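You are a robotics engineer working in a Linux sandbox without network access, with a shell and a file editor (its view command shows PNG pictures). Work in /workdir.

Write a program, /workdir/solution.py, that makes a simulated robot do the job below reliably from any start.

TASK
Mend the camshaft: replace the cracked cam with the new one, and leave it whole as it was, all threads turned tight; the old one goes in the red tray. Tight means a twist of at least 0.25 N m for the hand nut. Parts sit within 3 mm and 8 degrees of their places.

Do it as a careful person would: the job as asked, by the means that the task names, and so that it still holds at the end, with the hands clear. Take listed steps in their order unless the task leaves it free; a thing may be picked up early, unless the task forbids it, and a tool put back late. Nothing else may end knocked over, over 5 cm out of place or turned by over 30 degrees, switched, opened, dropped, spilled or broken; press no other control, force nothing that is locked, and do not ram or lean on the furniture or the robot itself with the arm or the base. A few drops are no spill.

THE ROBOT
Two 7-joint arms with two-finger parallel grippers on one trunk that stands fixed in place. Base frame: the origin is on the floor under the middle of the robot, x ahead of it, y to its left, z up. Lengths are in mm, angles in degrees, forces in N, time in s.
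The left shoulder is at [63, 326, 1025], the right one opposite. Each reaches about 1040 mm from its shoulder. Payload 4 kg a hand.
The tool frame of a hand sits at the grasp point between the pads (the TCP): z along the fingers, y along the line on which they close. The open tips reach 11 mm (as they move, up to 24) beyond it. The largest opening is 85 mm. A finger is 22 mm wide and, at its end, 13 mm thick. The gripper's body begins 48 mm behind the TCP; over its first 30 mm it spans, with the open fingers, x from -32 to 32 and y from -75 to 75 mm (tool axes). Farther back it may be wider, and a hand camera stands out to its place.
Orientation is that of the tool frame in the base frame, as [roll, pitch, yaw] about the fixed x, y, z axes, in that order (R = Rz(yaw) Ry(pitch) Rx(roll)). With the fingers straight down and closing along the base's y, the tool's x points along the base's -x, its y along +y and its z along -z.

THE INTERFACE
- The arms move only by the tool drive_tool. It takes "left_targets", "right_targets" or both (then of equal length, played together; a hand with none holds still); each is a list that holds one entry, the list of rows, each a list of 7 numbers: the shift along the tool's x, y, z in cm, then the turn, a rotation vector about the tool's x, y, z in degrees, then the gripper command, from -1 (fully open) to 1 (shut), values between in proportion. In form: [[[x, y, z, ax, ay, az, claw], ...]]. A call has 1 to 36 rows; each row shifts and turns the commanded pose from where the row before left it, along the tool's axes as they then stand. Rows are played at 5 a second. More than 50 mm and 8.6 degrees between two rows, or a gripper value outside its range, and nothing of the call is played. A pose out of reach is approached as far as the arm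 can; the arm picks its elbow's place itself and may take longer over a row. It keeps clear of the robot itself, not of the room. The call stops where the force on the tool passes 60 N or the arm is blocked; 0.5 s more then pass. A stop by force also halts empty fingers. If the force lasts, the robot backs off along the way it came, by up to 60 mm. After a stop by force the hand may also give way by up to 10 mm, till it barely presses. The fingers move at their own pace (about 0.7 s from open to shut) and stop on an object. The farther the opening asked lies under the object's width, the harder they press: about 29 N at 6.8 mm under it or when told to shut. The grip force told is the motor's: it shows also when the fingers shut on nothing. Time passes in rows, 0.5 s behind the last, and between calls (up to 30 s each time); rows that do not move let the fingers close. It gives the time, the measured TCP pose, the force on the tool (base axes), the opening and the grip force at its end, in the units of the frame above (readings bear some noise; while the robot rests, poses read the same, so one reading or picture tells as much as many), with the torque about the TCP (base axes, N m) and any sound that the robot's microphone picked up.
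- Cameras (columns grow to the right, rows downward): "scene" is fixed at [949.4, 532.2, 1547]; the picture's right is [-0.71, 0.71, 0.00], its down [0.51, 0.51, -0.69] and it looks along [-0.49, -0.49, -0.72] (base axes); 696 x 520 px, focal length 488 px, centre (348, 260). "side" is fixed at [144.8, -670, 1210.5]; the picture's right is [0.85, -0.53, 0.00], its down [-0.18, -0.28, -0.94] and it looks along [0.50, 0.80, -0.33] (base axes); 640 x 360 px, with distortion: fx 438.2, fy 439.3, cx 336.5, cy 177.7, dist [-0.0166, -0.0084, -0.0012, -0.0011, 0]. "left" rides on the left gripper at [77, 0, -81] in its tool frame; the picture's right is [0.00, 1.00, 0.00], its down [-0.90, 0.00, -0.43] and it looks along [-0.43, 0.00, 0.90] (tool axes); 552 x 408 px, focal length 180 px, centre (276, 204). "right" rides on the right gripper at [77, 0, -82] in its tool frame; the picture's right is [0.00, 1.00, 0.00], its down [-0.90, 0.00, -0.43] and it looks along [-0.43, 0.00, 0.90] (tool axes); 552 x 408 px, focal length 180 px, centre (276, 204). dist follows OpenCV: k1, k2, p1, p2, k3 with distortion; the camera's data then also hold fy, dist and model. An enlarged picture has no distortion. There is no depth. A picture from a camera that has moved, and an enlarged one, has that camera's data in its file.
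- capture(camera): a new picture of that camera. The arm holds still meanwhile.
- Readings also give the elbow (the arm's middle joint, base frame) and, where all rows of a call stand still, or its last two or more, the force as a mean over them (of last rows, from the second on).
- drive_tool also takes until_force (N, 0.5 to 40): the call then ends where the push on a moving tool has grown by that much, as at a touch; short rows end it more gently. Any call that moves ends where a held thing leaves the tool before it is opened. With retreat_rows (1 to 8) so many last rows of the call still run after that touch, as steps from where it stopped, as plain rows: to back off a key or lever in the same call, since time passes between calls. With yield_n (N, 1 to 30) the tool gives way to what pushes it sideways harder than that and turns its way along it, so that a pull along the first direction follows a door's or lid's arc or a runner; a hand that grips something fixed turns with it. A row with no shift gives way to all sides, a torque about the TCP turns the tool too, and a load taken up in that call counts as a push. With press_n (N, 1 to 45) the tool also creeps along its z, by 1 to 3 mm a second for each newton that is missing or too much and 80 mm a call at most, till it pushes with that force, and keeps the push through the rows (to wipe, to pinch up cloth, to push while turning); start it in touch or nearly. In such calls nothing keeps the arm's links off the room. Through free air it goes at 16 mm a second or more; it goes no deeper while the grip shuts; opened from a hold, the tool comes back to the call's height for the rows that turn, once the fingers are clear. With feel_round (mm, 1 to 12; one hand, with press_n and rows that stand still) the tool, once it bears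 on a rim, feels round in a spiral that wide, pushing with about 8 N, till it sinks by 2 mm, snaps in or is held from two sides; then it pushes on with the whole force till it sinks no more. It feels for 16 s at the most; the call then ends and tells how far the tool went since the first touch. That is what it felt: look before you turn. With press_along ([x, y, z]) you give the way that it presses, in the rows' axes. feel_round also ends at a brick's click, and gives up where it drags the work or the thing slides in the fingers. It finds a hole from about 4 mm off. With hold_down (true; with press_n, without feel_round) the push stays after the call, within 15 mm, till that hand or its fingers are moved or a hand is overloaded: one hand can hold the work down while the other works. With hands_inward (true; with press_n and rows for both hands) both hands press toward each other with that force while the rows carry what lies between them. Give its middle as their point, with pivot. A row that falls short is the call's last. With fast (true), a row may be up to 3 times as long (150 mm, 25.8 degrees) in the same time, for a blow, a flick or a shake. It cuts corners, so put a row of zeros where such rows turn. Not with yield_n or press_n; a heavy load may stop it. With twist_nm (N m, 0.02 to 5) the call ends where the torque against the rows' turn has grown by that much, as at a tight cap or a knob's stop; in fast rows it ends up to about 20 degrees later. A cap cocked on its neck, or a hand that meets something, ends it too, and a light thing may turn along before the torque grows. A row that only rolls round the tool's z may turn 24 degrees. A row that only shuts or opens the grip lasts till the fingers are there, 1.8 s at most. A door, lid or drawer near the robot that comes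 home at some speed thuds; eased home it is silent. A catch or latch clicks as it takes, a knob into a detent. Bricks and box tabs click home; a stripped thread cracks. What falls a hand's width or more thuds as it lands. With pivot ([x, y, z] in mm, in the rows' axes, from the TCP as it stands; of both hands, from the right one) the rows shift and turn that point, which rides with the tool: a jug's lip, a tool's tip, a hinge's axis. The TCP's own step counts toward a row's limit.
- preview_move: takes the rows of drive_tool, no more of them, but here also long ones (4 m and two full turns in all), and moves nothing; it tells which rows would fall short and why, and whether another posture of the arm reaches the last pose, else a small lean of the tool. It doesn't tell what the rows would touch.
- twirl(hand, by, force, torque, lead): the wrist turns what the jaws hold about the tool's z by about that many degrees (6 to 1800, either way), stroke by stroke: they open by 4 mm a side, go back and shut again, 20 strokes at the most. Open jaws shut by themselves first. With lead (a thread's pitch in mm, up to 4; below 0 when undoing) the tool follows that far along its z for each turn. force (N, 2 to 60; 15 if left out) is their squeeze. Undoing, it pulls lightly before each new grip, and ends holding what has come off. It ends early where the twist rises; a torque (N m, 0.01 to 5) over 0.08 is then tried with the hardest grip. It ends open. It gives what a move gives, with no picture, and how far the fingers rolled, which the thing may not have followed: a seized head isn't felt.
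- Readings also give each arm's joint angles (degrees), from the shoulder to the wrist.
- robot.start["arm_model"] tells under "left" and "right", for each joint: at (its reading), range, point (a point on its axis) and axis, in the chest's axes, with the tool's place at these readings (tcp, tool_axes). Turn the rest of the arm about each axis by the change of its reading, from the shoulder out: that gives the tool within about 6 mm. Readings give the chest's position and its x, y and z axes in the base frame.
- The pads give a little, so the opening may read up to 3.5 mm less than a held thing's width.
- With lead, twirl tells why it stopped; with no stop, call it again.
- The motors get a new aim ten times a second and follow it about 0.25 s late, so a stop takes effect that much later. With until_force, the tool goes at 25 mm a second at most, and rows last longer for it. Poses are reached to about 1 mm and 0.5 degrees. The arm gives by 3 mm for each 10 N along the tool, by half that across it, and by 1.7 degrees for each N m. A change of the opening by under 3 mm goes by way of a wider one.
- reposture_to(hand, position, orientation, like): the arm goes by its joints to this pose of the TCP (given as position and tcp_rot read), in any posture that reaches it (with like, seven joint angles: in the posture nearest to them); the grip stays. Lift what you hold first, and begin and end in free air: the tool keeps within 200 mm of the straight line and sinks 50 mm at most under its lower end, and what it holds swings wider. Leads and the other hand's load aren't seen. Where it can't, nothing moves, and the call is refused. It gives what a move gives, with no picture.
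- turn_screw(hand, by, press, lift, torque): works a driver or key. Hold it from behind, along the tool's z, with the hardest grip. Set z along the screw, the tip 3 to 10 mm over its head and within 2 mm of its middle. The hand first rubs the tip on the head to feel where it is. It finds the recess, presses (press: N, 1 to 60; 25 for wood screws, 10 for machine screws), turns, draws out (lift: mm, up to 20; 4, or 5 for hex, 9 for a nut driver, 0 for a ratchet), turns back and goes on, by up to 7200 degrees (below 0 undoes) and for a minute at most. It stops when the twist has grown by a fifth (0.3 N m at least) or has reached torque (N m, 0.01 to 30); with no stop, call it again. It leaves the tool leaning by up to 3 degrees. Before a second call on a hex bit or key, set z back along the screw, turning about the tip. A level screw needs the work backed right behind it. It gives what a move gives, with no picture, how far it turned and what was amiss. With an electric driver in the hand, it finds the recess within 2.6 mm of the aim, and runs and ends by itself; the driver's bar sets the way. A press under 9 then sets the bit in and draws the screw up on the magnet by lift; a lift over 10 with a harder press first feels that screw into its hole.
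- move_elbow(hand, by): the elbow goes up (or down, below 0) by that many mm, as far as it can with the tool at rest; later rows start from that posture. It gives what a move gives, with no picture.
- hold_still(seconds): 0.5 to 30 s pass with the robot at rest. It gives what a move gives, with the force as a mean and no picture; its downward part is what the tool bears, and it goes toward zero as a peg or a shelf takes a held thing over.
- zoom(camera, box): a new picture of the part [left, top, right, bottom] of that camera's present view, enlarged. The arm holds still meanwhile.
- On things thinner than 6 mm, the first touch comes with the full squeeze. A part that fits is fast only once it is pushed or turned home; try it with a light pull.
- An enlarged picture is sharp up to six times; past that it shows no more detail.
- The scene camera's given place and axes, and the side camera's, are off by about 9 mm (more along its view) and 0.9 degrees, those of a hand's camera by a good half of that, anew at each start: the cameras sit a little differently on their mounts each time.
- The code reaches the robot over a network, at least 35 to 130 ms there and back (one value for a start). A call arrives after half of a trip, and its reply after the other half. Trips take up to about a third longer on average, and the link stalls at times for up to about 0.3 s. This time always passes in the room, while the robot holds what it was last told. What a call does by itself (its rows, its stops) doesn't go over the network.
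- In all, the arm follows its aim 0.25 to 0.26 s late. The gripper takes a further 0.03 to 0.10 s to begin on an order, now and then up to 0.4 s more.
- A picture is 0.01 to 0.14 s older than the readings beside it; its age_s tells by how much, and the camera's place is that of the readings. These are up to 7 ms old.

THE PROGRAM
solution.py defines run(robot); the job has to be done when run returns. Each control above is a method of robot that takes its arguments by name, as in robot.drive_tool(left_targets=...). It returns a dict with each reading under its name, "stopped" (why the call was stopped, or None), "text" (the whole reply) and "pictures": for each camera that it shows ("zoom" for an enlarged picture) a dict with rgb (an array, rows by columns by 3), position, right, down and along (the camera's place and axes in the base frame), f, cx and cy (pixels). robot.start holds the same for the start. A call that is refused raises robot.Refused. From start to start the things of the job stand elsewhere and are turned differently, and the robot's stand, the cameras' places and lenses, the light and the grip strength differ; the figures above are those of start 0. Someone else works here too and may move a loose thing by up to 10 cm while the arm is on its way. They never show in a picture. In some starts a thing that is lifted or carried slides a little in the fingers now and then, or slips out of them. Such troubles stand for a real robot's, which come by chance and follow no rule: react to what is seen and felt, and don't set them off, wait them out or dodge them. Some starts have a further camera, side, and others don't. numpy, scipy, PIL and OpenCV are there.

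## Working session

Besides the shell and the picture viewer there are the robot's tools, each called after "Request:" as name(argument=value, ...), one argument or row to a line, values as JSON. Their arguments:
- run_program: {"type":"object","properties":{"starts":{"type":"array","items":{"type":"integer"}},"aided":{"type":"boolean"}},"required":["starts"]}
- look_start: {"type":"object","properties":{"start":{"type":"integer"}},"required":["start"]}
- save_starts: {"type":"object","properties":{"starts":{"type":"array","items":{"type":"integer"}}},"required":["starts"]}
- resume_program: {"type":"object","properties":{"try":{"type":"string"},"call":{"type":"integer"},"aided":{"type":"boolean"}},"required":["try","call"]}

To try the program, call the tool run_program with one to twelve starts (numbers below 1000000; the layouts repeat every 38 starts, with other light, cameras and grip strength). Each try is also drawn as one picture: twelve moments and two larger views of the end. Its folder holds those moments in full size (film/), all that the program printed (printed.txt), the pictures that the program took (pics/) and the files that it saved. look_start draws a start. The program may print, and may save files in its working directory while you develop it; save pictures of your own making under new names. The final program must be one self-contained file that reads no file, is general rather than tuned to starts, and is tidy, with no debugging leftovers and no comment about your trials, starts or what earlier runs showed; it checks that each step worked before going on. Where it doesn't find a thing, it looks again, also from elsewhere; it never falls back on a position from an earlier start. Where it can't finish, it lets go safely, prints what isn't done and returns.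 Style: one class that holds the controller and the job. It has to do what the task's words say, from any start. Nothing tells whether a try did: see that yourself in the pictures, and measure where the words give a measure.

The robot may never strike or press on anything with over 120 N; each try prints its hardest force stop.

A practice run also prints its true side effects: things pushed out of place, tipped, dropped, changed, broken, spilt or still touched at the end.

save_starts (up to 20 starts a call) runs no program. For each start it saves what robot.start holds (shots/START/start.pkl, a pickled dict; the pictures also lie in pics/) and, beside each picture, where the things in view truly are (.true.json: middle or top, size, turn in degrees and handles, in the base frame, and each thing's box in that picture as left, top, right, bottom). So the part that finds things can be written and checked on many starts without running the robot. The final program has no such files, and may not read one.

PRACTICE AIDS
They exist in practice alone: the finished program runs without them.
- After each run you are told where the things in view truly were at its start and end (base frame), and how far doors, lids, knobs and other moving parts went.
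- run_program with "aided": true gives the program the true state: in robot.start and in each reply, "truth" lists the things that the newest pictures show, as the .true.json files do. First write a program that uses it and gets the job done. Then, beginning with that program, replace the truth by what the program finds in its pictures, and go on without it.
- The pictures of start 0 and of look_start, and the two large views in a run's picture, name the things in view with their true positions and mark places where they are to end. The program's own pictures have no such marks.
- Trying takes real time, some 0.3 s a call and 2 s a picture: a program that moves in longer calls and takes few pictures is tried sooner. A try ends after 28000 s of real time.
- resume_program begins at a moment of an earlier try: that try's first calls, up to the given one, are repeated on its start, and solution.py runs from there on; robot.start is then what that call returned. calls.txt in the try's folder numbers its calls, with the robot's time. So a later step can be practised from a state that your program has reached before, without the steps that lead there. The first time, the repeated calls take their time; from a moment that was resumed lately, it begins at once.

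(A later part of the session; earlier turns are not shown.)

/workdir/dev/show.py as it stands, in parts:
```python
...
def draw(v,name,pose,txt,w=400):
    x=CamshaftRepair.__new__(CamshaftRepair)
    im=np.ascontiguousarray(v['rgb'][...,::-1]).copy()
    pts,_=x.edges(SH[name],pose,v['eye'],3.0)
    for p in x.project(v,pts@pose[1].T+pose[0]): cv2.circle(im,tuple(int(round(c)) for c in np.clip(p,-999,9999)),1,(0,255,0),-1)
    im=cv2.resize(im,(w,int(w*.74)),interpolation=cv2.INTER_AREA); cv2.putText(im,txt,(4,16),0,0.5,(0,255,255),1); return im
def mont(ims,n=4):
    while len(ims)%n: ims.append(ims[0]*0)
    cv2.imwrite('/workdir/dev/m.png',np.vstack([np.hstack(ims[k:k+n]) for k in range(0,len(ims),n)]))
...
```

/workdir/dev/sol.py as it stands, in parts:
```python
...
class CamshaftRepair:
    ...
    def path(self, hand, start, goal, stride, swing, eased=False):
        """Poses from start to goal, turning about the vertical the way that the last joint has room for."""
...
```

Request:
run_program(
  starts=[1,2,5,7,8,9,11,12,15,16],
  aided=true,
)

```text
start 1: the program ran to its end; ended at 1013 s after 363 calls; force stops 0; side effects: cam upper on the floor; picture: runs/012_start1/film.png
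truly, at the start (base frame, mm): cam middle [594.0, 260.0, 748.0], turned -109.0 degrees; spacer tube middle [635.0, 50.0, 816.0], turned -90.0 degrees; cam middle [623.0, 50.0, 854.0], turned -90.0 degrees; bearing bush middle [635.0, 50.0, 870.0], turned -90.0 degrees; hand nut middle [635.0, 50.0, 890.0], turned -90.0 degrees; cracked cam middle [623.0, 50.0, 778.0], turned -90.0 degrees; worn tray top [692.0, -198.0, 744.0], turned -97.0 degrees
truly, at the end (base frame, mm): cam middle [594.0, 260.0, 748.0], turned -109.0 degrees; spacer tube middle [635.0, 49.0, 816.0], turned -89.0 degrees; cam middle [-854.0, 1371.0, 8.0], turned 131.0 degrees; bearing bush middle [576.0, -93.0, 748.0], turned -66.0 degrees; hand nut middle [670.0, 193.0, 752.0], turned 99.0 degrees; cracked cam middle [623.0, 50.0, 778.0], turned -90.0 degrees; worn tray top [692.0, -198.0, 744.0], turned -97.0 degrees
Not done: the cracked cam is not in the tray.
Not done: the new cam is not on the shaft.
Not done: the upper cam is not on the shaft.
Not done: the bearing bush is not on the shaft.
Not done: the hand nut is not on the shaft.
Not done: the hand nut is not tight.
['the bearing bush slipped out of the fing', 'the bearing bush slipped out of the fing', 'the upper cam slipped out of the fingers', 'the upper cam slipped out of the fingers', 'the upper cam is nowhere to be seen', 'the upper cam is nowhere to be seen', 'the upper cam is nowhere to be seen', 'the upper cam is nowhere to be seen']

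start 2: the program ran to its end; ended at 2130 s after 952 calls; force stops 0; side effects: shaft spacer on the floor; picture: runs/012_start2/film.png
truly, at the start (base frame, mm): cam middle [587.0, 224.0, 748.0], turned -31.0 degrees; spacer tube middle [535.0, -100.0, 816.0], turned -90.0 degrees; cam middle [523.0, -100.0, 854.0], turned -90.0 degrees; bearing bush middle [535.0, -100.0, 870.0], turned -90.0 degrees; hand nut middle [535.0, -100.0, 890.0], turned -90.0 degrees; cracked cam middle [523.0, -100.0, 778.0], turned -90.0 degrees; worn tray top [485.0, -307.0, 744.0], turned -103.0 degrees; red tray middle [485.0, -307.0, 757.0], turned -103.0 degrees
truly, at the end (base frame, mm): cam middle [523.0, -99.0, 778.0], turned -90.0 degrees; spacer tube middle [603.0, 356.0, 15.0], turned 133.0 degrees; cam middle [668.0, -190.0, 748.0], turned -60.0 degrees; bearing bush middle [535.0, 45.0, 748.0], turned -113.0 degrees; hand nut middle [524.0, 231.0, 752.0], turned 132.0 degrees; cracked cam middle [475.0, -314.0, 752.0], turned -60.0 degrees; worn tray top [485.0, -307.0, 744.0], turned -103.0 degrees; red tray middle [485.0, -307.0, 757.0], turned -103.0 degrees
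Not done: the spacer tube is not on the shaft.
Not done: the upper cam is not on the shaft.
Not done: the bearing bush is not on the shaft.
Not done: the hand nut is not on the shaft.
Not done: the hand nut is not tight.
['the hand nut slipped out of the fingers', 'the spacer tube slipped out of the finge', 'neither hand can get at the spacer tube', 'neither hand can get at the spacer tube', 'neither hand can get at the spacer tube', 'neither hand can get at the spacer tube', 'neither hand can get at the spacer tube', 'the spacer tube slipped out of the finge', 'neither hand can get at the spacer tube', 'neither hand can get at the spacer tube', 'neither hand can get at the spacer tube', 'neither hand can get at the spacer tube', 'neither hand can get at the spacer tube', 'neither hand can get at the spacer tube', 'neither hand can get at the spacer tube', 'neither hand can get at the spacer tube', 'neither hand can get at the spacer tube', 'neither hand can get at the spacer tube', 'neither hand can get at the spacer tube', 'neither hand can get at the spacer tube', 'neither hand can get at the spacer tube', 'neither hand can get at the spacer tube']

start 5: the program ran to its end; ended at 3486 s after 1057 calls; force stops 0; side effects: none; picture: runs/012_start5/film.png
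truly, at the start (base frame, mm): cam middle [661.0, 339.0, 748.0], turned -10.0 degrees; spacer tube middle [685.0, 50.0, 816.0], turned -90.0 degrees; cam middle [673.0, 50.0, 854.0], turned -90.0 degrees; bearing bush middle [685.0, 50.0, 870.0], turned -90.0 degrees; hand nut middle [685.0, 50.0, 890.0], turned -90.0 degrees; cracked cam middle [673.0, 50.0, 778.0], turned -90.0 degrees; worn tray top [692.0, -277.0, 744.0], turned -84.0 degrees
truly, at the end (base frame, mm): cam middle [673.0, 50.0, 778.0], turned -89.0 degrees; spacer tube middle [685.0, 51.0, 816.0], turned -90.0 degrees; cam middle [672.0, 51.0, 854.0], turned -90.0 degrees; bearing bush middle [685.0, 50.0, 870.0], turned -116.0 degrees; hand nut middle [790.0, 417.0, 752.0], turned 28.0 degrees; cracked cam middle [684.0, -278.0, 752.0], turned -99.0 degrees; worn tray top [692.0, -277.0, 744.0], turned -84.0 degrees
Not done: the hand nut is not on the shaft.
Not done: the hand nut is not tight.
['the hand nut slipped out of the fingers', 'the hand nut does not come off', 'the hand nut does not come off', 'the hand nut does not come off', 'the hand nut does not come off', 'the hand nut does not come off', 'the hand nut does not come off', 'the hand nut does not come off', 'the hand nut does not come off', 'the hand nut does not come off', 'the hand nut slipped out of the fingers', 'the bearing bush slipped out of the fing', 'the upper cam slipped out of the fingers', 'the bearing bush slipped out of the fing']

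start 7: the program ran to its end; ended at 539 s after 152 calls; force stops 0; side effects: none; picture: runs/012_start7/film.png
truly, at the start (base frame, mm): cam middle [645.0, 258.0, 748.0], turned 129.0 degrees; spacer tube middle [685.0, -50.0, 816.0], turned -90.0 degrees; cam middle [673.0, -50.0, 854.0], turned -90.0 degrees; bearing bush middle [685.0, -50.0, 870.0], turned -90.0 degrees; hand nut middle [685.0, -50.0, 890.0], turned -90.0 degrees; cracked cam middle [673.0, -50.0, 778.0], turned -90.0 degrees; worn tray top [687.0, -223.0, 744.0], turned -76.0 degrees
truly, at the end (base frame, mm): cam middle [645.0, 258.0, 748.0], turned 129.0 degrees; spacer tube middle [871.0, -356.0, 755.0], turned -144.0 degrees; cam middle [817.0, -173.0, 748.0], turned -80.0 degrees; bearing bush middle [687.0, 94.0, 748.0], turned -81.0 degrees; hand nut middle [673.0, -386.0, 752.0], turned 43.0 degrees; cracked cam middle [673.0, -50.0, 778.0], turned -90.0 degrees; worn tray top [687.0, -223.0, 744.0], turned -76.0 degrees
Not done: the cracked cam is not in the tray.
Not done: the new cam is not on the shaft.
Not done: the spacer tube is not on the shaft.
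Not done: the upper cam is not on the shaft.
Not done: the bearing bush is not on the shaft.
Not done: the hand nut is not on the shaft.
Not done: the hand nut is not tight.
['the spacer tube slipped out of the finge', 'the right hand fell short of its aim', 'the right hand cannot withdraw', 'the right hand cannot withdraw', 'the right hand cannot withdraw', 'the right hand cannot withdraw', 'the right hand cannot withdraw']

start 8: the program ran to its end; ended at 2360 s after 940 calls; force stops 0; side effects: none; picture: runs/012_start8/film.png
truly, at the start (base frame, mm): cam middle [623.0, 145.0, 748.0], turned 49.0 degrees; spacer tube middle [585.0, 0.0, 816.0], turned -90.0 degrees; cam middle [573.0, 0.0, 854.0], turned -90.0 degrees; bearing bush middle [585.0, 0.0, 870.0], turned -90.0 degrees; hand nut middle [585.0, 0.0, 890.0], turned -90.0 degrees; cracked cam middle [573.0, 0.0, 778.0], turned -90.0 degrees; worn tray top [536.0, -185.0, 744.0], turned -94.0 degrees; red tray middle [536.0, -185.0, 757.0], turned -94.0 degrees
truly, at the end (base frame, mm): cam middle [573.0, 0.0, 778.0], turned -90.0 degrees; spacer tube middle [584.0, 0.0, 816.0], turned -75.0 degrees; cam middle [573.0, 0.0, 854.0], turned -90.0 degrees; bearing bush middle [585.0, 0.0, 870.0], turned -90.0 degrees; hand nut middle [585.0, 0.0, 890.0], turned 173.0 degrees; cracked cam middle [528.0, -174.0, 752.0], turned -140.0 degrees; worn tray top [536.0, -185.0, 744.0], turned -94.0 degrees
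Done: the new cam is in, the hand nut is tight and the cracked cam lies in the tray.
['the bearing bush slipped out of the fing', 'the bearing bush slipped out of the fing', 'the spacer tube slipped out of the finge', 'the spacer tube slipped out of the finge', 'the hand nut slipped out of the fingers', 'the hand nut slipped out of the fingers']

start 9: the program ran to its end; ended at 5922 s after 1296 calls; force stops 0; side effects: none; picture: runs/012_start9/film.png
truly, at the start (base frame, mm): cam middle [658.0, 177.0, 748.0], turned -115.0 degrees; spacer tube middle [635.0, -50.0, 816.0], turned -90.0 degrees; cam middle [623.0, -50.0, 854.0], turned -90.0 degrees; bearing bush middle [635.0, -50.0, 870.0], turned -90.0 degrees; hand nut middle [635.0, -50.0, 890.0], turned -90.0 degrees; cracked cam middle [623.0, -50.0, 778.0], turned -90.0 degrees; worn tray top [753.0, -299.0, 744.0], turned -98.0 degrees
truly, at the end (base frame, mm): cam middle [658.0, 177.0, 748.0], turned -115.0 degrees; spacer tube middle [635.0, -50.0, 816.0], turned -90.0 degrees; cam middle [623.0, -50.0, 854.0], turned -90.0 degrees; bearing bush middle [635.0, -50.0, 870.0], turned -90.0 degrees; hand nut middle [635.0, -50.0, 899.0], turned -96.0 degrees; cracked cam middle [623.0, -50.0, 778.0], turned -90.0 degrees; worn tray top [753.0, -299.0, 744.0], turned -98.0 degrees
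Not done: the cracked cam is not in the tray.
Not done: the new cam is not on the shaft.
Not done: the hand nut is not on the shaft.
Not done: the hand nut is not tight.
['the hand nut slipped out of the fingers', 'the hand nut does not come off', 'the hand nut does not come off', 'the hand nut does not come off', 'the hand nut does not come off', 'the hand nut does not come off', 'the hand nut does not come off', 'the hand nut does not come off', 'the hand nut does not come off', 'the hand nut does not come off', 'the hand nut does not come off', 'the hand nut does not come off', 'the hand nut does not come off', 'the hand nut does not come off', 'the hand nut does not come off', 'the hand nut does not come off', 'the hand nut does not come off', 'the hand nut does not come off', 'the hand nut does not come off', 'the hand nut does not come off', 'the hand nut does not come off', 'the hand nut does not come off', 'the hand nut does not come off', 'the hand nut does not come off', 'the hand nut does not come off', 'the hand nut does not come off', 'the hand nut does not come off', 'the hand nut does not come off', 'the hand nut does not come off', 'the hand nut does not come off', 'the hand nut does not come off', 'the hand nut does not come off', 'the hand nut does not come off', 'the hand nut does not come off', 'the hand nut does not come off', 'the hand nut does not come off', 'the hand nut does not come off', 'the hand nut does not come off', 'the hand nut does not come off', 'the hand nut does not come off', 'the hand nut does not come off', 'the hand nut does not come off', 'the hand nut does not come off', 'the hand nut does not come off', 'the hand nut does not come off']

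start 11: the program ran to its end; ended at 974 s after 351 calls; force stops 0; side effects: cam cracked was dropped, not set down; picture: runs/012_start11/film.png
truly, at the start (base frame, mm): cam middle [540.0, 177.0, 748.0], turned 39.0 degrees; spacer tube middle [535.0, 50.0, 816.0], turned -90.0 degrees; cam middle [523.0, 50.0, 854.0], turned -90.0 degrees; bearing bush middle [535.0, 50.0, 870.0], turned -90.0 degrees; hand nut middle [535.0, 50.0, 890.0], turned -90.0 degrees; cracked cam middle [523.0, 50.0, 778.0], turned -90.0 degrees; worn tray top [560.0, -182.0, 744.0], turned -67.0 degrees; red tray middle [560.0, -182.0, 757.0], turned -67.0 degrees
truly, at the end (base frame, mm): cam middle [540.0, 177.0, 748.0], turned 39.0 degrees; spacer tube middle [499.0, 277.0, 770.0], turned -33.0 degrees; cam middle [670.0, -87.0, 748.0], turned -130.0 degrees; bearing bush middle [630.0, 6.0, 748.0], turned 131.0 degrees; hand nut middle [595.0, 254.0, 752.0], turned 120.0 degrees; cracked cam middle [914.0, 337.0, 748.0], turned 23.0 degrees; worn tray top [560.0, -182.0, 744.0], turned -67.0 degrees
Not done: the cracked cam is not in the tray.
Not done: the new cam is not on the shaft.
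Not done: the spacer tube is not on the shaft.
Not done: the upper cam is not on the shaft.
Not done: the bearing bush is not on the shaft.
Not done: the hand nut is not on the shaft.
Not done: the hand nut is not tight.
['the bearing bush slipped out of the fing', 'the cracked cam slipped out of the finge', 'the cracked cam is nowhere to be seen', 'the cracked cam is nowhere to be seen', 'the cracked cam is nowhere to be seen', 'the cracked cam is nowhere to be seen']

start 12: the program ran to its end; ended at 1023 s after 299 calls; force stops 0; side effects: none; picture: runs/012_start12/film.png
truly, at the start (base frame, mm): cam middle [505.0, 85.0, 748.0], turned -35.0 degrees; spacer tube middle [535.0, -50.0, 816.0], turned -90.0 degrees; cam middle [523.0, -50.0, 854.0], turned -90.0 degrees; bearing bush middle [535.0, -50.0, 870.0], turned -90.0 degrees; hand nut middle [535.0, -50.0, 890.0], turned -90.0 degrees; cracked cam middle [523.0, -50.0, 778.0], turned -90.0 degrees; worn tray top [550.0, -284.0, 744.0], turned -62.0 degrees; camshaft leaflet middle [762.0, 188.0, 873.0], turned -90.0 degrees
truly, at the end (base frame, mm): cam middle [523.0, -50.0, 778.0], turned -90.0 degrees; spacer tube middle [535.0, -49.0, 816.0], turned -89.0 degrees; cam middle [523.0, -50.0, 854.0], turned -89.0 degrees; bearing bush middle [536.0, -50.0, 870.0], turned -91.0 degrees; hand nut middle [535.0, -50.0, 890.0], turned 70.0 degrees; cracked cam middle [548.0, -297.0, 752.0], turned -91.0 degrees; worn tray top [551.0, -284.0, 744.0], turned -62.0 degrees; red tray middle [551.0, -284.0, 757.0], turned -62.0 degrees
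Done: the new cam is in, the hand nut is tight and the cracked cam lies in the tray.
['the left camera does not show the bolts ', 'the upper cam slipped out of the fingers', 'the upper cam slipped out of the fingers']

start 15: the program ran to its end; ended at 1252 s after 481 calls; force stops 0; side effects: none; picture: runs/012_start15/film.png
truly, at the start (base frame, mm): cam middle [473.0, 131.0, 748.0], turned -28.0 degrees; spacer tube middle [535.0, 0.0, 816.0], turned -90.0 degrees; cam middle [523.0, 0.0, 854.0], turned -90.0 degrees; bearing bush middle [535.0, 0.0, 870.0], turned -90.0 degrees; hand nut middle [535.0, 0.0, 890.0], turned -90.0 degrees; cracked cam middle [523.0, 0.0, 778.0], turned -90.0 degrees; worn tray top [561.0, -163.0, 744.0], turned -92.0 degrees; red tray middle [561.0, -163.0, 757.0], turned -92.0 degrees
truly, at the end (base frame, mm): cam middle [638.0, -46.0, 758.0], turned -141.0 degrees; spacer tube middle [536.0, 228.0, 770.0], turned -79.0 degrees; cam middle [661.0, 72.0, 748.0], turned -69.0 degrees; bearing bush middle [571.0, 144.0, 748.0], turned -75.0 degrees; hand nut middle [657.0, -14.0, 752.0], turned -73.0 degrees; cracked cam middle [553.0, -156.0, 752.0], turned -131.0 degrees; worn tray top [561.0, -164.0, 744.0], turned -92.0 degrees
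Not done: the new cam is not on the shaft.
Not done: the spacer tube is not on the shaft.
Not done: the upper cam is not on the shaft.
Not done: the bearing bush is not on the shaft.
Not done: the hand nut is not on the shaft.
Not done: the hand nut is not tight.
['the hand nut slipped out of the fingers', 'the bearing bush slipped out of the fing', 'the upper cam slipped out of the fingers', 'the spacer tube slipped out of the finge', 'the new cam slipped out of the fingers', 'the new cam slipped out of the fingers', 'the new cam is nowhere to be seen', 'the new cam is nowhere to be seen', 'the new cam is nowhere to be seen', 'the new cam is nowhere to be seen']

start 16: the program ran to its end; ended at 1288 s after 421 calls; force stops 0; side effects: none; picture: runs/012_start16/film.png
truly, at the start (base frame, mm): cam middle [572.0, 122.0, 748.0], turned -172.0 degrees; spacer tube middle [485.0, -50.0, 816.0], turned -90.0 degrees; cam middle [473.0, -50.0, 854.0], turned -90.0 degrees; bearing bush middle [485.0, -50.0, 870.0], turned -90.0 degrees; hand nut middle [485.0, -50.0, 890.0], turned -90.0 degrees; cracked cam middle [473.0, -50.0, 778.0], turned -90.0 degrees; worn tray top [564.0, -351.0, 744.0], turned -54.0 degrees; red tray middle [564.0, -351.0, 757.0], turned -54.0 degrees
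truly, at the end (base frame, mm): cam middle [473.0, -50.0, 778.0], turned -90.0 degrees; spacer tube middle [485.0, -50.0, 816.0], turned -17.0 degrees; cam middle [473.0, -50.0, 854.0], turned 90.0 degrees; bearing bush middle [485.0, -51.0, 870.0], turned 70.0 degrees; hand nut middle [485.0, -50.0, 890.0], turned -68.0 degrees; cracked cam middle [558.0, -350.0, 752.0], turned -90.0 degrees; worn tray top [564.0, -351.0, 744.0], turned -54.0 degrees; red tray middle [564.0, -351.0, 757.0], turned -54.0 degrees
Done: the new cam is in, the hand nut is tight and the cracked cam lies in the tray.
['the hand nut slipped out of the fingers', 'the bearing bush slipped out of the fing', 'the spacer tube slipped out of the finge', 'the spacer tube slipped out of the finge', 'the cracked cam slipped out of the finge', 'the upper cam slipped out of the fingers']
```

```bash
cd /workdir && for n in 1 2 5 7 8 9 11 12 15 16; do echo "--- $n"; grep -A60 "#### DROP\|left the tool" runs/012_start$n/trace.txt | awk '/#### DROP|left the tool/{printf "%s", substr($0,1,75); f=1; next} f&&/^\[.*== /{print "  => " substr($0,index($0,"==")+3,90); f=0} f&&/nowhere/{print "  => nowhere"; f=0}'; done
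```

```text
--- 1
[397 #74] #### DROP bearing bush [-11.3 -28.3 166.7]  => transfer bearing bush shaft -> table [  0.   0. 122.] -180
[427 #89] #### DROP bearing bush [-10.  -27.4 167.2]  => transfer bearing bush shaft -> table [  0.   0. 122.] -180
[491 #120] #### DROP upper cam [  4.9  39.1 167.5]  => transfer upper cam astray -> table [  0.7   1.9 132.5] 126
[532 #137] #### DROP upper cam [  6.   57.4 155.1]  => nowhere
--- 2
[328 #62] #### DROP hand nut [  0.4  23.1 167.5]  => transfer bearing bush shaft -> table [  0.   0. 122.] -180
[644 #199] #### DROP spacer tube [  5.1   6.4 168.7]  => rescue spacer tube [149.8 131.6  15. ] axis [-0.24, 0.97, 0.0]
[837 #289] #### DROP spacer tube [ 39.4 140.1 166.7]  => rescue spacer tube [ 24.4 -83.   15. ] axis [0.93, 0.37, 0.0]
--- 5
[358 #59] #### DROP hand nut [  1.3   1.9 167.3]  => transfer hand nut shaft -> table [  0.   0. 138.] -179
[2099 #343] #### DROP hand nut [  2.3  18.8 168.7]  => transfer bearing bush shaft -> table [  0.   0. 122.] -179
[2170 #378] #### DROP bearing bush [  0.6 -56.1 166.8]  => transfer bearing bush shaft -> table [  0.   0. 122.] -179
[2238 #410] #### DROP upper cam [ -1.  157.2 175.2]  => transfer spacer tube shaft -> table [ 0.  0. 46.] -179
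[2564 #549] #### DROP bearing bush [  0.4  -0.2 169.7]  => transfer bearing bush table -> shaft [  -9.  -111.8    0. ] 0
--- 7
[451 #105] #### DROP spacer tube [  98.  -134.7  159.1]  => rescue spacer tube [ 210.4 -326.7   15. ] axis [-0.58, 0.81, 0.0]
--- 8
[395 #77] #### DROP bearing bush [ 24.  -22.  167.4]  => transfer bearing bush shaft -> table [  0.   0. 122.] 180
[430 #96] #### DROP bearing bush [ -2.2  23.6 167.1]  => transfer bearing bush shaft -> table [  0.   0. 122.] 180
[544 #150] #### DROP spacer tube [ 26.6  16.9 166.7]  => transfer spacer tube astray -> table [-0.3  0.5 51.9] 0
[826 #282] #### DROP spacer tube [  8.3   3.8 167.4]  => transfer spacer tube table -> shaft [153.8  76.1   0. ] 0
[972 #356] #### DROP hand nut [ -0.5  -0.4 168.1]  => rescue hand nut [-171.3  120.8   22.5] axis [1.0, 0.0, -0.09]
[2055 #897] #### DROP hand nut [-29.3 155.3 165.4]  => transfer hand nut table -> shaft [-33.6 171.3   0. ] 0
--- 9
[331 #59] #### DROP hand nut [  1.3  -4.  167.4]  => transfer hand nut shaft -> table [  0.   0. 138.] -180
--- 11
[373 #80] #### DROP bearing bush [ 72.6 -65.2 167.9]  => transfer upper cam shaft -> table [  0.   0. 106.] -180
[494 #128] #### DROP cracked cam [ 94.2 299.9 155. ]  => nowhere
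--- 12
[440 #112] #### DROP upper cam [ 142.6 -171.9  165.1]  => transfer spacer tube shaft -> table [ 0.  0. 46.] -180
[696 #223] #### DROP upper cam [ -1.9  -0.1 167.3]  => transfer upper cam table -> shaft [   7.6 -127.1    0. ] 78
--- 15
[330 #63] #### DROP hand nut [  3.9   2.6 168.7]  => transfer bearing bush shaft -> table [  0.   0. 122.] 180
[368 #78] #### DROP bearing bush [  7.7  27.5 168.9]  => transfer bearing bush shaft -> table [  0.   0. 122.] 180
[440 #113] #### DROP upper cam [  0.4 104.8 163.9]  => transfer spacer tube shaft -> table [ 0.  0. 46.] 180
[486 #128] #### DROP spacer tube [  0.1  22.9 168.1]  => transfer spacer tube shaft -> table [ 0.  0. 46.] 180
[672 #207] #### DROP new cam [-41.1 105.7 166. ]  => transfer new cam table -> shaft [-37.6 212.7   0. ] -90
[775 #248] #### DROP new cam [ -1.8   0.6 168.5]  => nowhere
--- 16
[340 #71] #### DROP hand nut [  -0.9 -128.6  165.8]  => transfer bearing bush shaft -> table [  0.   0. 122.] -179
[382 #86] #### DROP bearing bush [  0.2 137.6 165.6]  => transfer upper cam shaft -> table [  0.   0. 106.] -179
[456 #121] #### DROP spacer tube [ 121.1 -108.2  164.7]  => rescue spacer tube [114.5 -98.7  15. ] axis [-0.99, 0.13, -0.0]
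[518 #153] #### DROP spacer tube [ 119.6 -109.    24.3]  => transfer cracked cam shaft -> tray [ 0.  0. 30.] -179
[586 #178] #### DROP cracked cam [ -8.6  35.6 166.1]  => transfer cracked cam astray -> table [-0.1  0.6 32.7] -88
[906 #325] #### DROP upper cam [  0.9  -0.2 175.3]  => transfer upper cam table -> shaft [ 94.8 -24.3   0. ] 71
```

```bash
cd /workdir && grep -A32 "#### DROP" runs/012_start9/trace.txt | cut -c1-170 | head -34; echo; grep -A25 "#### DROP" runs/012_start7/trace.txt | cut -c1-170 | head -24; grep -B3 -A3 "does not show" runs/012_start12/trace.txt | cut -c1-170
```

```text
[331 #59] #### DROP hand nut [  1.3  -4.  167.4]
[332 #60] EXC RuntimeError('the hand nut slipped out of the fingers') 
[332 #61] engage right False True
[337 #66] sight hand nut None q 0.68 [ -0.2   0.9 147.9] shift [-0.2  0.9 -0.1] axis [0.0, -0.0, 1.0]
[337 #66] == transfer hand nut shaft -> table [  0.   0. 138.] -180
[337 #67] engage right False True
[337 #67] pick hand nut z [0.0, 0.0, -1.0] az 30 42.0
[372 #71] twirl -720 right -11.0 the twist at the wrist rose to the torque asked for [634.7 -50.  907.8] 60.9 
[389 #74] twirl -720 right -10.0 the twist at the wrist rose to the torque asked for [634.7 -50.1 907.4] 61.5 
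[405 #77] twirl -720 right -11.0 the twist at the wrist rose to the torque asked for [634.6 -50.3 908.2] 61.2 
[421 #80] twirl -720 right -11.0 the twist at the wrist rose to the torque asked for [634.7 -50.2 908.4] 61.2 
[437 #83] twirl -720 right -16.0 the twist at the wrist rose to the torque asked for [634.3 -50.8 908.1] 61.2 
[453 #86] twirl -720 right -11.0 the twist at the wrist rose to the torque asked for [634.8 -50.2 908.1] 61.0 
[457 #88] EXC RuntimeError('the hand nut does not come off') 
[457 #89] engage right False True
[461 #94] sight hand nut None q 0.7 [ -0.4   0.5 148. ] shift [-0.4  0.5 -2. ] axis [0.01, 0.01, 1.0]
[461 #94] == transfer hand nut shaft -> table [  0.   0. 138.] -180
[461 #95] engage right False True
[461 #95] pick hand nut z [0.0, 0.0, -1.0] az 30 42.0
[495 #99] twirl -720 right -11.0 the twist at the wrist rose to the torque asked for [634.  -50.8 907. ] 61.2 
[512 #102] twirl -720 right -16.0 the twist at the wrist rose to the torque asked for [635.2 -50.  907.8] 61.1 
[528 #105] twirl -720 right -10.0 the twist at the wrist rose to the torque asked for [634.4 -50.8 908.4] 60.9 
[544 #108] twirl -720 right -15.0 the twist at the wrist rose to the torque asked for [634.7 -50.4 907.8] 61.6 
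[561 #111] twirl -720 right -10.0 the twist at the wrist rose to the torque asked for [634.6 -50.2 908.7] 61.5 
[577 #114] twirl -720 right -11.0 the twist at the wrist rose to the torque asked for [634.7 -49.7 909.1] 61.3 
[580 #116] EXC RuntimeError('the hand nut does not come off') 
[580 #117] engage right False True
[585 #122] sight hand nut None q 0.69 [ -0.7   0.9 147.9] shift [-0.7  0.9 -2.1] axis [0.01, -0.01, 1.0]
[585 #122] == transfer hand nut shaft -> table [  0.   0. 138.] -180
[585 #123] engage right False True
[585 #123] pick hand nut z [0.0, 0.0, -1.0] az 30 42.0
[621 #127] twirl -720 right -11.0 the twist at the wrist rose to the torque asked for [634.3 -50.7 908.9] 61.0 
[637 #130] twirl -720 right -11.0 the twist at the wrist rose to the torque asked for [634.8 -50.2 908.6] 60.9 

[451 #105] #### DROP spacer tube [  98.  -134.7  159.1]
[452 #106] EXC RuntimeError('the spacer tube slipped out of the fingers') 
[452 #107] engage right False True
[457 #112] sight spacer tube None q 0.31 [ 143.4 -254.4   -0. ] shift [-0.6 -2.4 -0. ] axis [0.0, -0.0, 1.0]
[457 #113] sight spacer tube None q 0.31 [ 108.  -131.1    3.9] shift [-12.  -11.1   3.9] axis [0.33, 0.32, 0.89]
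[457 #114] sight spacer tube None q 0.0 [-15.3 111.   -0. ] shift [-7.3 -9.  -0. ] axis [0.0, 0.0, 1.0]
[457 #115] sight spacer tube None q 0.65 [ 210.4 -326.7   15. ] shift [-12.5 -15.4   0. ] axis [-0.58, 0.81, 0.0]
[457 #115] == rescue spacer tube [ 210.4 -326.7   15. ] axis [-0.58, 0.81, 0.0]
[457 #116] engage right False True
[457 #116] pick spacer tube z [0.33, -0.47, -0.82] az 126 30.0
[480 #118] EXC RuntimeError('the right hand fell short of its aim') 
[480 #118] == rescue spacer tube [ 210.4 -326.7   15. ] axis [-0.58, 0.81, 0.0]
[480 #119] engage right False True
[480 #119] pick spacer tube z [0.33, -0.47, -0.82] az 126 30.0
[485 #122] sight spacer tube astray q 0.64 [ 209.8 -326.5   15.1] shift [-0.7  0.2  0.1] axis [-0.58, 0.82, 0.0]
[495 #126] picked True 30.3 36.9 [24.6, 81.2, 63.7, 31.3, -33.3, 64.2, 120.6]
[497 #128] fit_held spacer tube q 0.6 shift [ 0.4 -0.1  0.2] rot [-0.2 -0.1  1.4]
[502 #132] EXC RuntimeError('the right hand cannot withdraw') 
[502 #133] fit_held spacer tube q 0.59 shift [ 0.3 -0.1  0. ] rot [-0.1 -0.   0.1]
[502 #135] EXC RuntimeError('the right hand cannot withdraw') 
[502 #136] fit_held spacer tube q 0.6 shift [ 0.  -0.1  0.1] rot [-0. -0. -0.]
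[502 #138] EXC RuntimeError('the right hand cannot withdraw') 
[502 #139] fit_held spacer tube q 0.6 shift [0. 0. 0.] rot [-0. -0.  0.]
[502 #141] EXC RuntimeError('the right hand cannot withdraw') 
[10 #4] engage left False True
[42 #20] EXC RuntimeError('the left camera does not show the bolts of the plate') 
[42 #21] engage left False True
[65 #34] cal left [534.9 -48.9 740. ] 179.7 [-0.6  1.4 -3.5 -0.4 -0.3  0.3] [146. 143. 138.]
[72 #37] engage right False True
```

```bash
cd /workdir && sed -n '116,135p' runs/012_start7/calls.txt | cut -c1-260; echo; grep -A22 "#### DROP spacer" runs/012_start2/trace.txt | cut -c1-150 | head -24; echo ...; grep -n "== \|EXC\|engage.*False$" runs/012_start2/trace.txt | sed -n '22,52p' | cut -c1-130
```

```text
116 472.5 s preview_move
117 474.1 s drive_tool
118 479.9 s drive_tool
119 480.4 s preview_move
120 481.6 s drive_tool
121 485.3 s drive_tool
122 485.4 s zoom
123 487.9 s drive_tool
124 491.5 s drive_tool
125 492.9 s drive_tool
126 494.9 s drive_tool
127 496.9 s drive_tool
128 496.9 s zoom
129 498.9 s preview_move
130 501.6 s drive_tool
131 501.7 s preview_move
132 501.8 s zoom
133 504.0 s preview_move
134 504.2 s zoom
135 505.8 s preview_move

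[644 #199] #### DROP spacer tube [  5.1   6.4 168.7]
[645 #200] EXC RuntimeError('the spacer tube slipped out of the fingers') 
[645 #201] engage right False True
[650 #206] sight spacer tube None q 0.0 [-15.7 125.   -0. ] shift [-3.7 -7.  -0. ] axis [0.0, -0.0, 1.0]
[650 #207] sight spacer tube None q 0.57 [149.8 131.6  15. ] shift [ 2.8  5.6 -0. ] axis [-0.24, 0.97, 0.0]
[650 #208] sight spacer tube None q 0.2 [115.6 -65.6  -0. ] shift [-4.4 10.4 -0. ] axis [-0.0, 0.0, 1.0]
[650 #209] sight spacer tube None q 0.0 [-66.7  48.4  18.7] shift [-0.7  0.4 -4.3] axis [0.99, -0.0, 0.1]
[650 #210] sight spacer tube None q 0.26 [  5.8 -32.7  61. ] shift [-4.4 -4.5  0. ] axis [-0.25, 0.97, -0.0]
[650 #211] sight spacer tube None q 0.0 [-66.6 -47.   22.5] shift [-0.6 -3.  -0.5] axis [0.99, 0.02, 0.1]
[650 #212] sight spacer tube None q 0.0 [42.9  9.  23. ] shift [-1.1  7.  -0. ] axis [-0.01, 1.0, 0.0]
[650 #213] sight spacer tube None q 0.5 [28.  65.1 11. ] shift [ 0.  -0.9 -4. ] axis [0.0, 0.99, 0.14]
[650 #213] == rescue spacer tube [149.8 131.6  15. ] axis [-0.24, 0.97, 0.0]
[650 #213] EXC RuntimeError('neither hand can get at the spacer tube') 
[650 #214] engage right False True
[673 #219] sight spacer tube None q 0.0 [-15.9 136.   -0. ] shift [-3.9 -4.  -0. ] axis [0.0, 0.0, 1.0]
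[673 #220] sight spacer tube None q 0.67 [149.5 131.9  15.4] shift [3.3 0.1 0.4] axis [-0.24, 0.97, 0.01]
[673 #220] == rescue spacer tube [149.5 131.9  15.4] axis [-0.24, 0.97, 0.01]
[673 #220] EXC RuntimeError('neither hand can get at the spacer tube') 
[673 #221] engage right False True
[689 #226] sight spacer tube None q 0.0 [ -0.7 144.6   0.4] shift [11.3  4.6  0.4] axis [-0.21, -0.04, 0.98]
[689 #227] sight spacer tube None q 0.69 [149.8 131.8  15. ] shift [7.6 4.  0. ] axis [-0.24, 0.97, -0.0]
[689 #227] == rescue spacer tube [149.8 131.8  15. ] axis [-0.24, 0.97, -0.0]
[689 #227] EXC RuntimeError('neither hand can get at the spacer tube') 
--
...
155:[803 #274] == transfer spacer tube table -> shaft [ 59.2 216.8   0. ] 10
163:[838 #290] EXC RuntimeError('the spacer tube slipped out of the fingers') 
182:[870 #318] == rescue spacer tube [ 24.4 -83.   15. ] axis [0.93, 0.37, 0.0]
197:[911 #339] == rescue spacer tube [  19.  -123.8   18. ] axis [0.0, 1.0, -0.04]
211:[951 #357] == rescue spacer tube [  26.4 -123.8   17.1] axis [-0.01, 1.0, -0.07]
212:[951 #357] EXC RuntimeError('neither hand can get at the spacer tube') 
222:[976 #370] == rescue spacer tube [   1.8 -124.4   14.7] axis [-0.01, 1.0, 0.01]
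223:[976 #370] EXC RuntimeError('neither hand can get at the spacer tube') 
233:[1000 #383] == rescue spacer tube [ -11.6 -124.6   16.3] axis [-0.01, 1.0, 0.02]
234:[1000 #383] EXC RuntimeError('neither hand can get at the spacer tube') 
244:[1024 #396] == rescue spacer tube [ -11.9 -124.6   16.3] axis [-0.01, 1.0, 0.02]
245:[1024 #396] EXC RuntimeError('neither hand can get at the spacer tube') 
255:[1050 #409] == rescue spacer tube [ -11.4 -124.6   16.6] axis [-0.01, 1.0, 0.02]
256:[1050 #409] EXC RuntimeError('neither hand can get at the spacer tube') 
275:[1102 #437] == rescue spacer tube [ 24.6 -83.5  15. ] axis [0.93, 0.37, 0.0]
289:[1140 #457] == rescue spacer tube [  14.7 -124.    16.2] axis [-0.01, 1.0, -0.05]
290:[1140 #457] EXC RuntimeError('neither hand can get at the spacer tube') 
309:[1194 #485] == rescue spacer tube [168. 366.  14.] axis [-0.32, 0.95, 0.03]
332:[1255 #515] == rescue spacer tube [ 23.4 -80.2  15. ] axis [0.93, 0.37, 0.0]
346:[1292 #535] == rescue spacer tube [  20.  -123.5   18.5] axis [-0.01, 1.0, -0.05]
360:[1330 #553] == rescue spacer tube [  34.7 -123.5   17.8] axis [-0.01, 1.0, -0.08]
374:[1368 #571] == rescue spacer tube [  19.9 -123.6   18. ] axis [0.0, 1.0, -0.07]
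388:[1404 #589] == rescue spacer tube [40.9  2.2 16.7] axis [-0.01, 0.97, 0.24]
412:[1484 #629] == rescue spacer tube [229.9  97.3  21.6] axis [0.06, 0.98, -0.19]
413:[1484 #629] EXC RuntimeError('neither hand can get at the spacer tube') 
423:[1506 #644] == rescue spacer tube [32.  65.6 15. ] axis [-0.01, 1.0, 0.0]
424:[1506 #644] EXC RuntimeError('neither hand can get at the spacer tube') 
443:[1551 #672] == rescue spacer tube [ 26.5 -86.8  15. ] axis [0.93, 0.37, 0.0]
457:[1585 #692] == rescue spacer tube [  12.  -124.    17.6] axis [-0.01, 1.0, -0.04]
458:[1585 #692] EXC RuntimeError('neither hand can get at the spacer tube') 
477:[1631 #720] == rescue spacer tube [ 24.7 -83.1  15. ] axis [0.93, 0.37, 0.0]
```

```bash
cd /workdir && awk '/#356\]/{f=1} f' runs/012_start8/trace.txt | head -42 | cut -c1-150
```

```text
[972 #356]   stop None [584.5  -0.4 936.7] [-0.3, 0.3, 0.0] 67.3 thud
[972 #356] #### DROP hand nut [ -0.5  -0.4 168.1]
[973 #357] EXC RuntimeError('the hand nut slipped out of the fingers') 
[979 #362] engage right False True
[985 #367] sight hand nut None q 0.44 [105.9 176.8  19.3] shift [ 1.6  2.  -1.7] axis [0.51, 0.86, 0.06]
[985 #368] sight hand nut None q 0.0 [34.7 -1.6  8. ] shift [-5.3 -1.6 -0. ] axis [0.0, 0.0, 1.0]
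[985 #369] sight hand nut None q 0.0 [-171.   276.2   22.1] shift [1.  0.2 1.1] axis [1.0, 0.0, -0.08]
[985 #370] sight hand nut None q 0.5 [-171.1  188.1   22.2] shift [ 0.9 -3.9  1.2] axis [1.0, -0.0, -0.09]
[985 #371] sight hand nut None q 0.52 [-171.3  120.8   22.5] shift [0.7 4.8 1.5] axis [1.0, 0.0, -0.09]
[985 #372] sight hand nut None q 0.0 [-43.4 -41.3  30.3] shift [ 0.6 -5.3  1.3] axis [-0.99, -0.0, -0.11]
[985 #373] sight hand nut None q 0.0 [-17.7 -92.   19.2] shift [-5.8  0.7 -1.8] axis [-0.07, -0.96, 0.26]
[985 #374] sight hand nut None q 0.0 [-43.4  40.3  31.1] shift [0.6 4.3 2.1] axis [-0.99, 0.01, -0.11]
[985 #374] == rescue hand nut [-171.3  120.8   22.5] axis [1.0, 0.0, -0.09]
[1011 #377] engage left False True
[1011 #377] pick hand nut z [-0.64, -0.0, -0.77] az 0 42.0
[1016 #380] sight hand nut astray q 0.23 [-177.9  125.9   22.5] shift [-6.6  5.  -0.1] axis [0.97, 0.23, -0.09]
[1016 #380] picked False 54.5 0.0 [12.5, 60.6, -15.2, 65.2, -2.4, 92.2, -24.0]
[1016 #381] engage left False True
[1023 #386] sight hand nut None q 0.31 [112.  187.9   0. ] shift [4.  3.9 0. ] axis [-0.0, -0.0, 1.0]
[1023 #387] sight hand nut None q 0.0 [ 35.4 -29.3   8. ] shift [-8.6 -1.3 -0. ] axis [0.0, 0.0, 1.0]
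[1023 #388] sight hand nut None q 0.58 [34.2 41.4 30.2] shift [2.2 1.4 1.2] axis [0.01, 1.0, -0.02]
[1023 #389] sight hand nut None q 0.0 [-14.1  73.8  29.2] shift [-4.   2.   0.2] axis [0.0, -1.0, 0.02]
[1023 #390] sight hand nut None q 0.0 [-43.1 -36.2  30.9] shift [ 0.9 -4.2  1.9] axis [-0.99, -0.01, -0.1]
[1023 #391] sight hand nut None q 0.0 [-171.6  277.4   21.8] shift [0.4 1.4 0.8] axis [1.0, 0.0, -0.09]
[1023 #392] sight hand nut None q 0.0 [-171.7  562.3   22.3] shift [ 0.3 -1.7  1.3] axis [1.0, 0.0, -0.09]
[1023 #393] sight hand nut None q 0.49 [-171.4  372.3   22.1] shift [0.6 0.3 1.1] axis [1.0, 0.0, -0.09]
[1023 #393] == rescue hand nut [34.2 41.4 30.2] axis [0.01, 1.0, -0.02]
[1023 #394] engage left False True
[1023 #394] pick hand nut z [-0.0, -0.92, -0.4] az -90 42.0
[1054 #397] sight hand nut astray q 0.0 [40.6 49.3 34.3] shift [6.4 7.9 4.1] axis [0.0, 0.96, -0.28]
[1054 #397] picked False 54.6 0.1 [-34.3, 104.4, -95.9, 78.6, 48.0, 52.7, 67.1]
[1071 #402] reposture_to left None [46.2, 2.5, -5.7, 102.0, 19.6, 62.8, -59.2]
[1071 #403] engage left False True
[1074 #408] sight hand nut None q 0.33 [108.6 187.    0. ] shift [-3.4 -1.   0. ] axis [-0.0, 0.0, 1.0]
[1074 #409] sight hand nut None q 0.0 [ 35.2 -11.4   8. ] shift [-4.8  0.6  0. ] axis [0.0, 0.0, 1.0]
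[1074 #410] sight hand nut None q 0.0 [  5.4 -51.9  29.9] shift [-6.5  3.4  0.9] axis [0.23, 0.97, -0.07]
[1074 #411] sight hand nut None q 0.53 [-171.6  148.8   22.4] shift [0.4 4.8 1.4] axis [1.0, -0.0, -0.09]
[1074 #412] sight hand nut None q 0.0 [25.  88.2 22.4] shift [3.1 0.4 1.4] axis [0.0, -1.0, -0.09]
[1074 #413] sight hand nut None q 0.0 [-43.4  33.5  30.6] shift [ 0.6 -2.5  1.6] axis [-0.99, 0.0, -0.11]
[1074 #414] sight hand nut None q 0.0 [-43.1 -39.   30.3] shift [ 0.9 -3.   1.3] axis [-0.99, -0.01, -0.11]
[1074 #415] sight hand nut None q 0.0 [23.7 43.6 29. ] shift [ 9.7 -4.2  0. ] axis [-0.09, -1.0, -0.0]
[1074 #415] == rescue hand nut [-171.6  148.8   22.4] axis [1.0, -0.0, -0.09]
```

```bash
cd /workdir && python3 - <<'E'
import sys,pickle; sys.path.insert(0,'dev')
from show import *
ims=[]
def get(run,ns):
    L=pickle.load(open(f'runs/012_start{run}/log.pkl','rb'))['log']
    for e in L:
        if e[0]=='rest' and e[1] in ns: ims.append(draw(e[2],e[3],e[-1][0],f"{run} #{e[1]} {e[-1][1]:.2f}"))
    return L
get(8,(367,371,388)); get(2,(207,213,227)); L=get(15,range(250,258))
ims=ims[:10]
ov=[e for e in L if e[0]=='over' and e[1]>248][0]
ims+=[cv2.resize(v['rgb'][...,::-1],(400,296)) for v in ov[2]]
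mont(ims)
E
grep -A12 "#248\] ####" runs/012_start15/trace.txt | cut -c1-150
```

```text
[775 #248] #### DROP new cam [ -1.8   0.6 168.5]
[776 #249] EXC RuntimeError('the new cam slipped out of the fingers') 
[783 #254] engage left False True
[788 #259] sight new cam None q 0.33 [-11.9   0.3  33.6] shift [-11.9   0.3   3.6] axis [0.49, 0.02, 0.87]
[788 #260] sight new cam None q 0.0 [-52.2  51.9   8. ] shift [-0.2 -0.1 -0. ] axis [0.0, 0.0, 1.0]
[788 #261] sight new cam None q 0.21 [-57.3 -53.7   8. ] shift [-5.3 -1.7 -0. ] axis [-0.0, -0.0, 1.0]
[788 #262] sight new cam None q 0.0 [127.3 -12.9  -0. ] shift [  7.3 -12.9  -0. ] axis [0.0, 0.0, 1.0]
[788 #263] sight new cam None q 0.0 [  -9.8 -102.1    4. ] shift [-5.8  5.9  0. ] axis [-0.0, 0.0, 1.0]
[788 #264] sight new cam None q 0.0 [  57.6 -110.6    4. ] shift [-2.4  5.4  0. ] axis [-0.0, -0.0, 1.0]
[788 #265] sight new cam None q 0.19 [140.7  72.9   0. ] shift [-7.3 -7.1  0. ] axis [-0.0, -0.0, 1.0]
[788 #266] sight new cam None q 0.0 [  -3.2 -133.5    4. ] shift [ 0.8 -1.5  0. ] axis [-0.0, -0.0, 1.0]
[788 #267] engage left False True
[814 #272] sight new cam None q 0.0 [130.2 -19.7  -0. ] shift [-9.8  8.3 -0. ] axis [0.0, -0.0, 1.0]
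```

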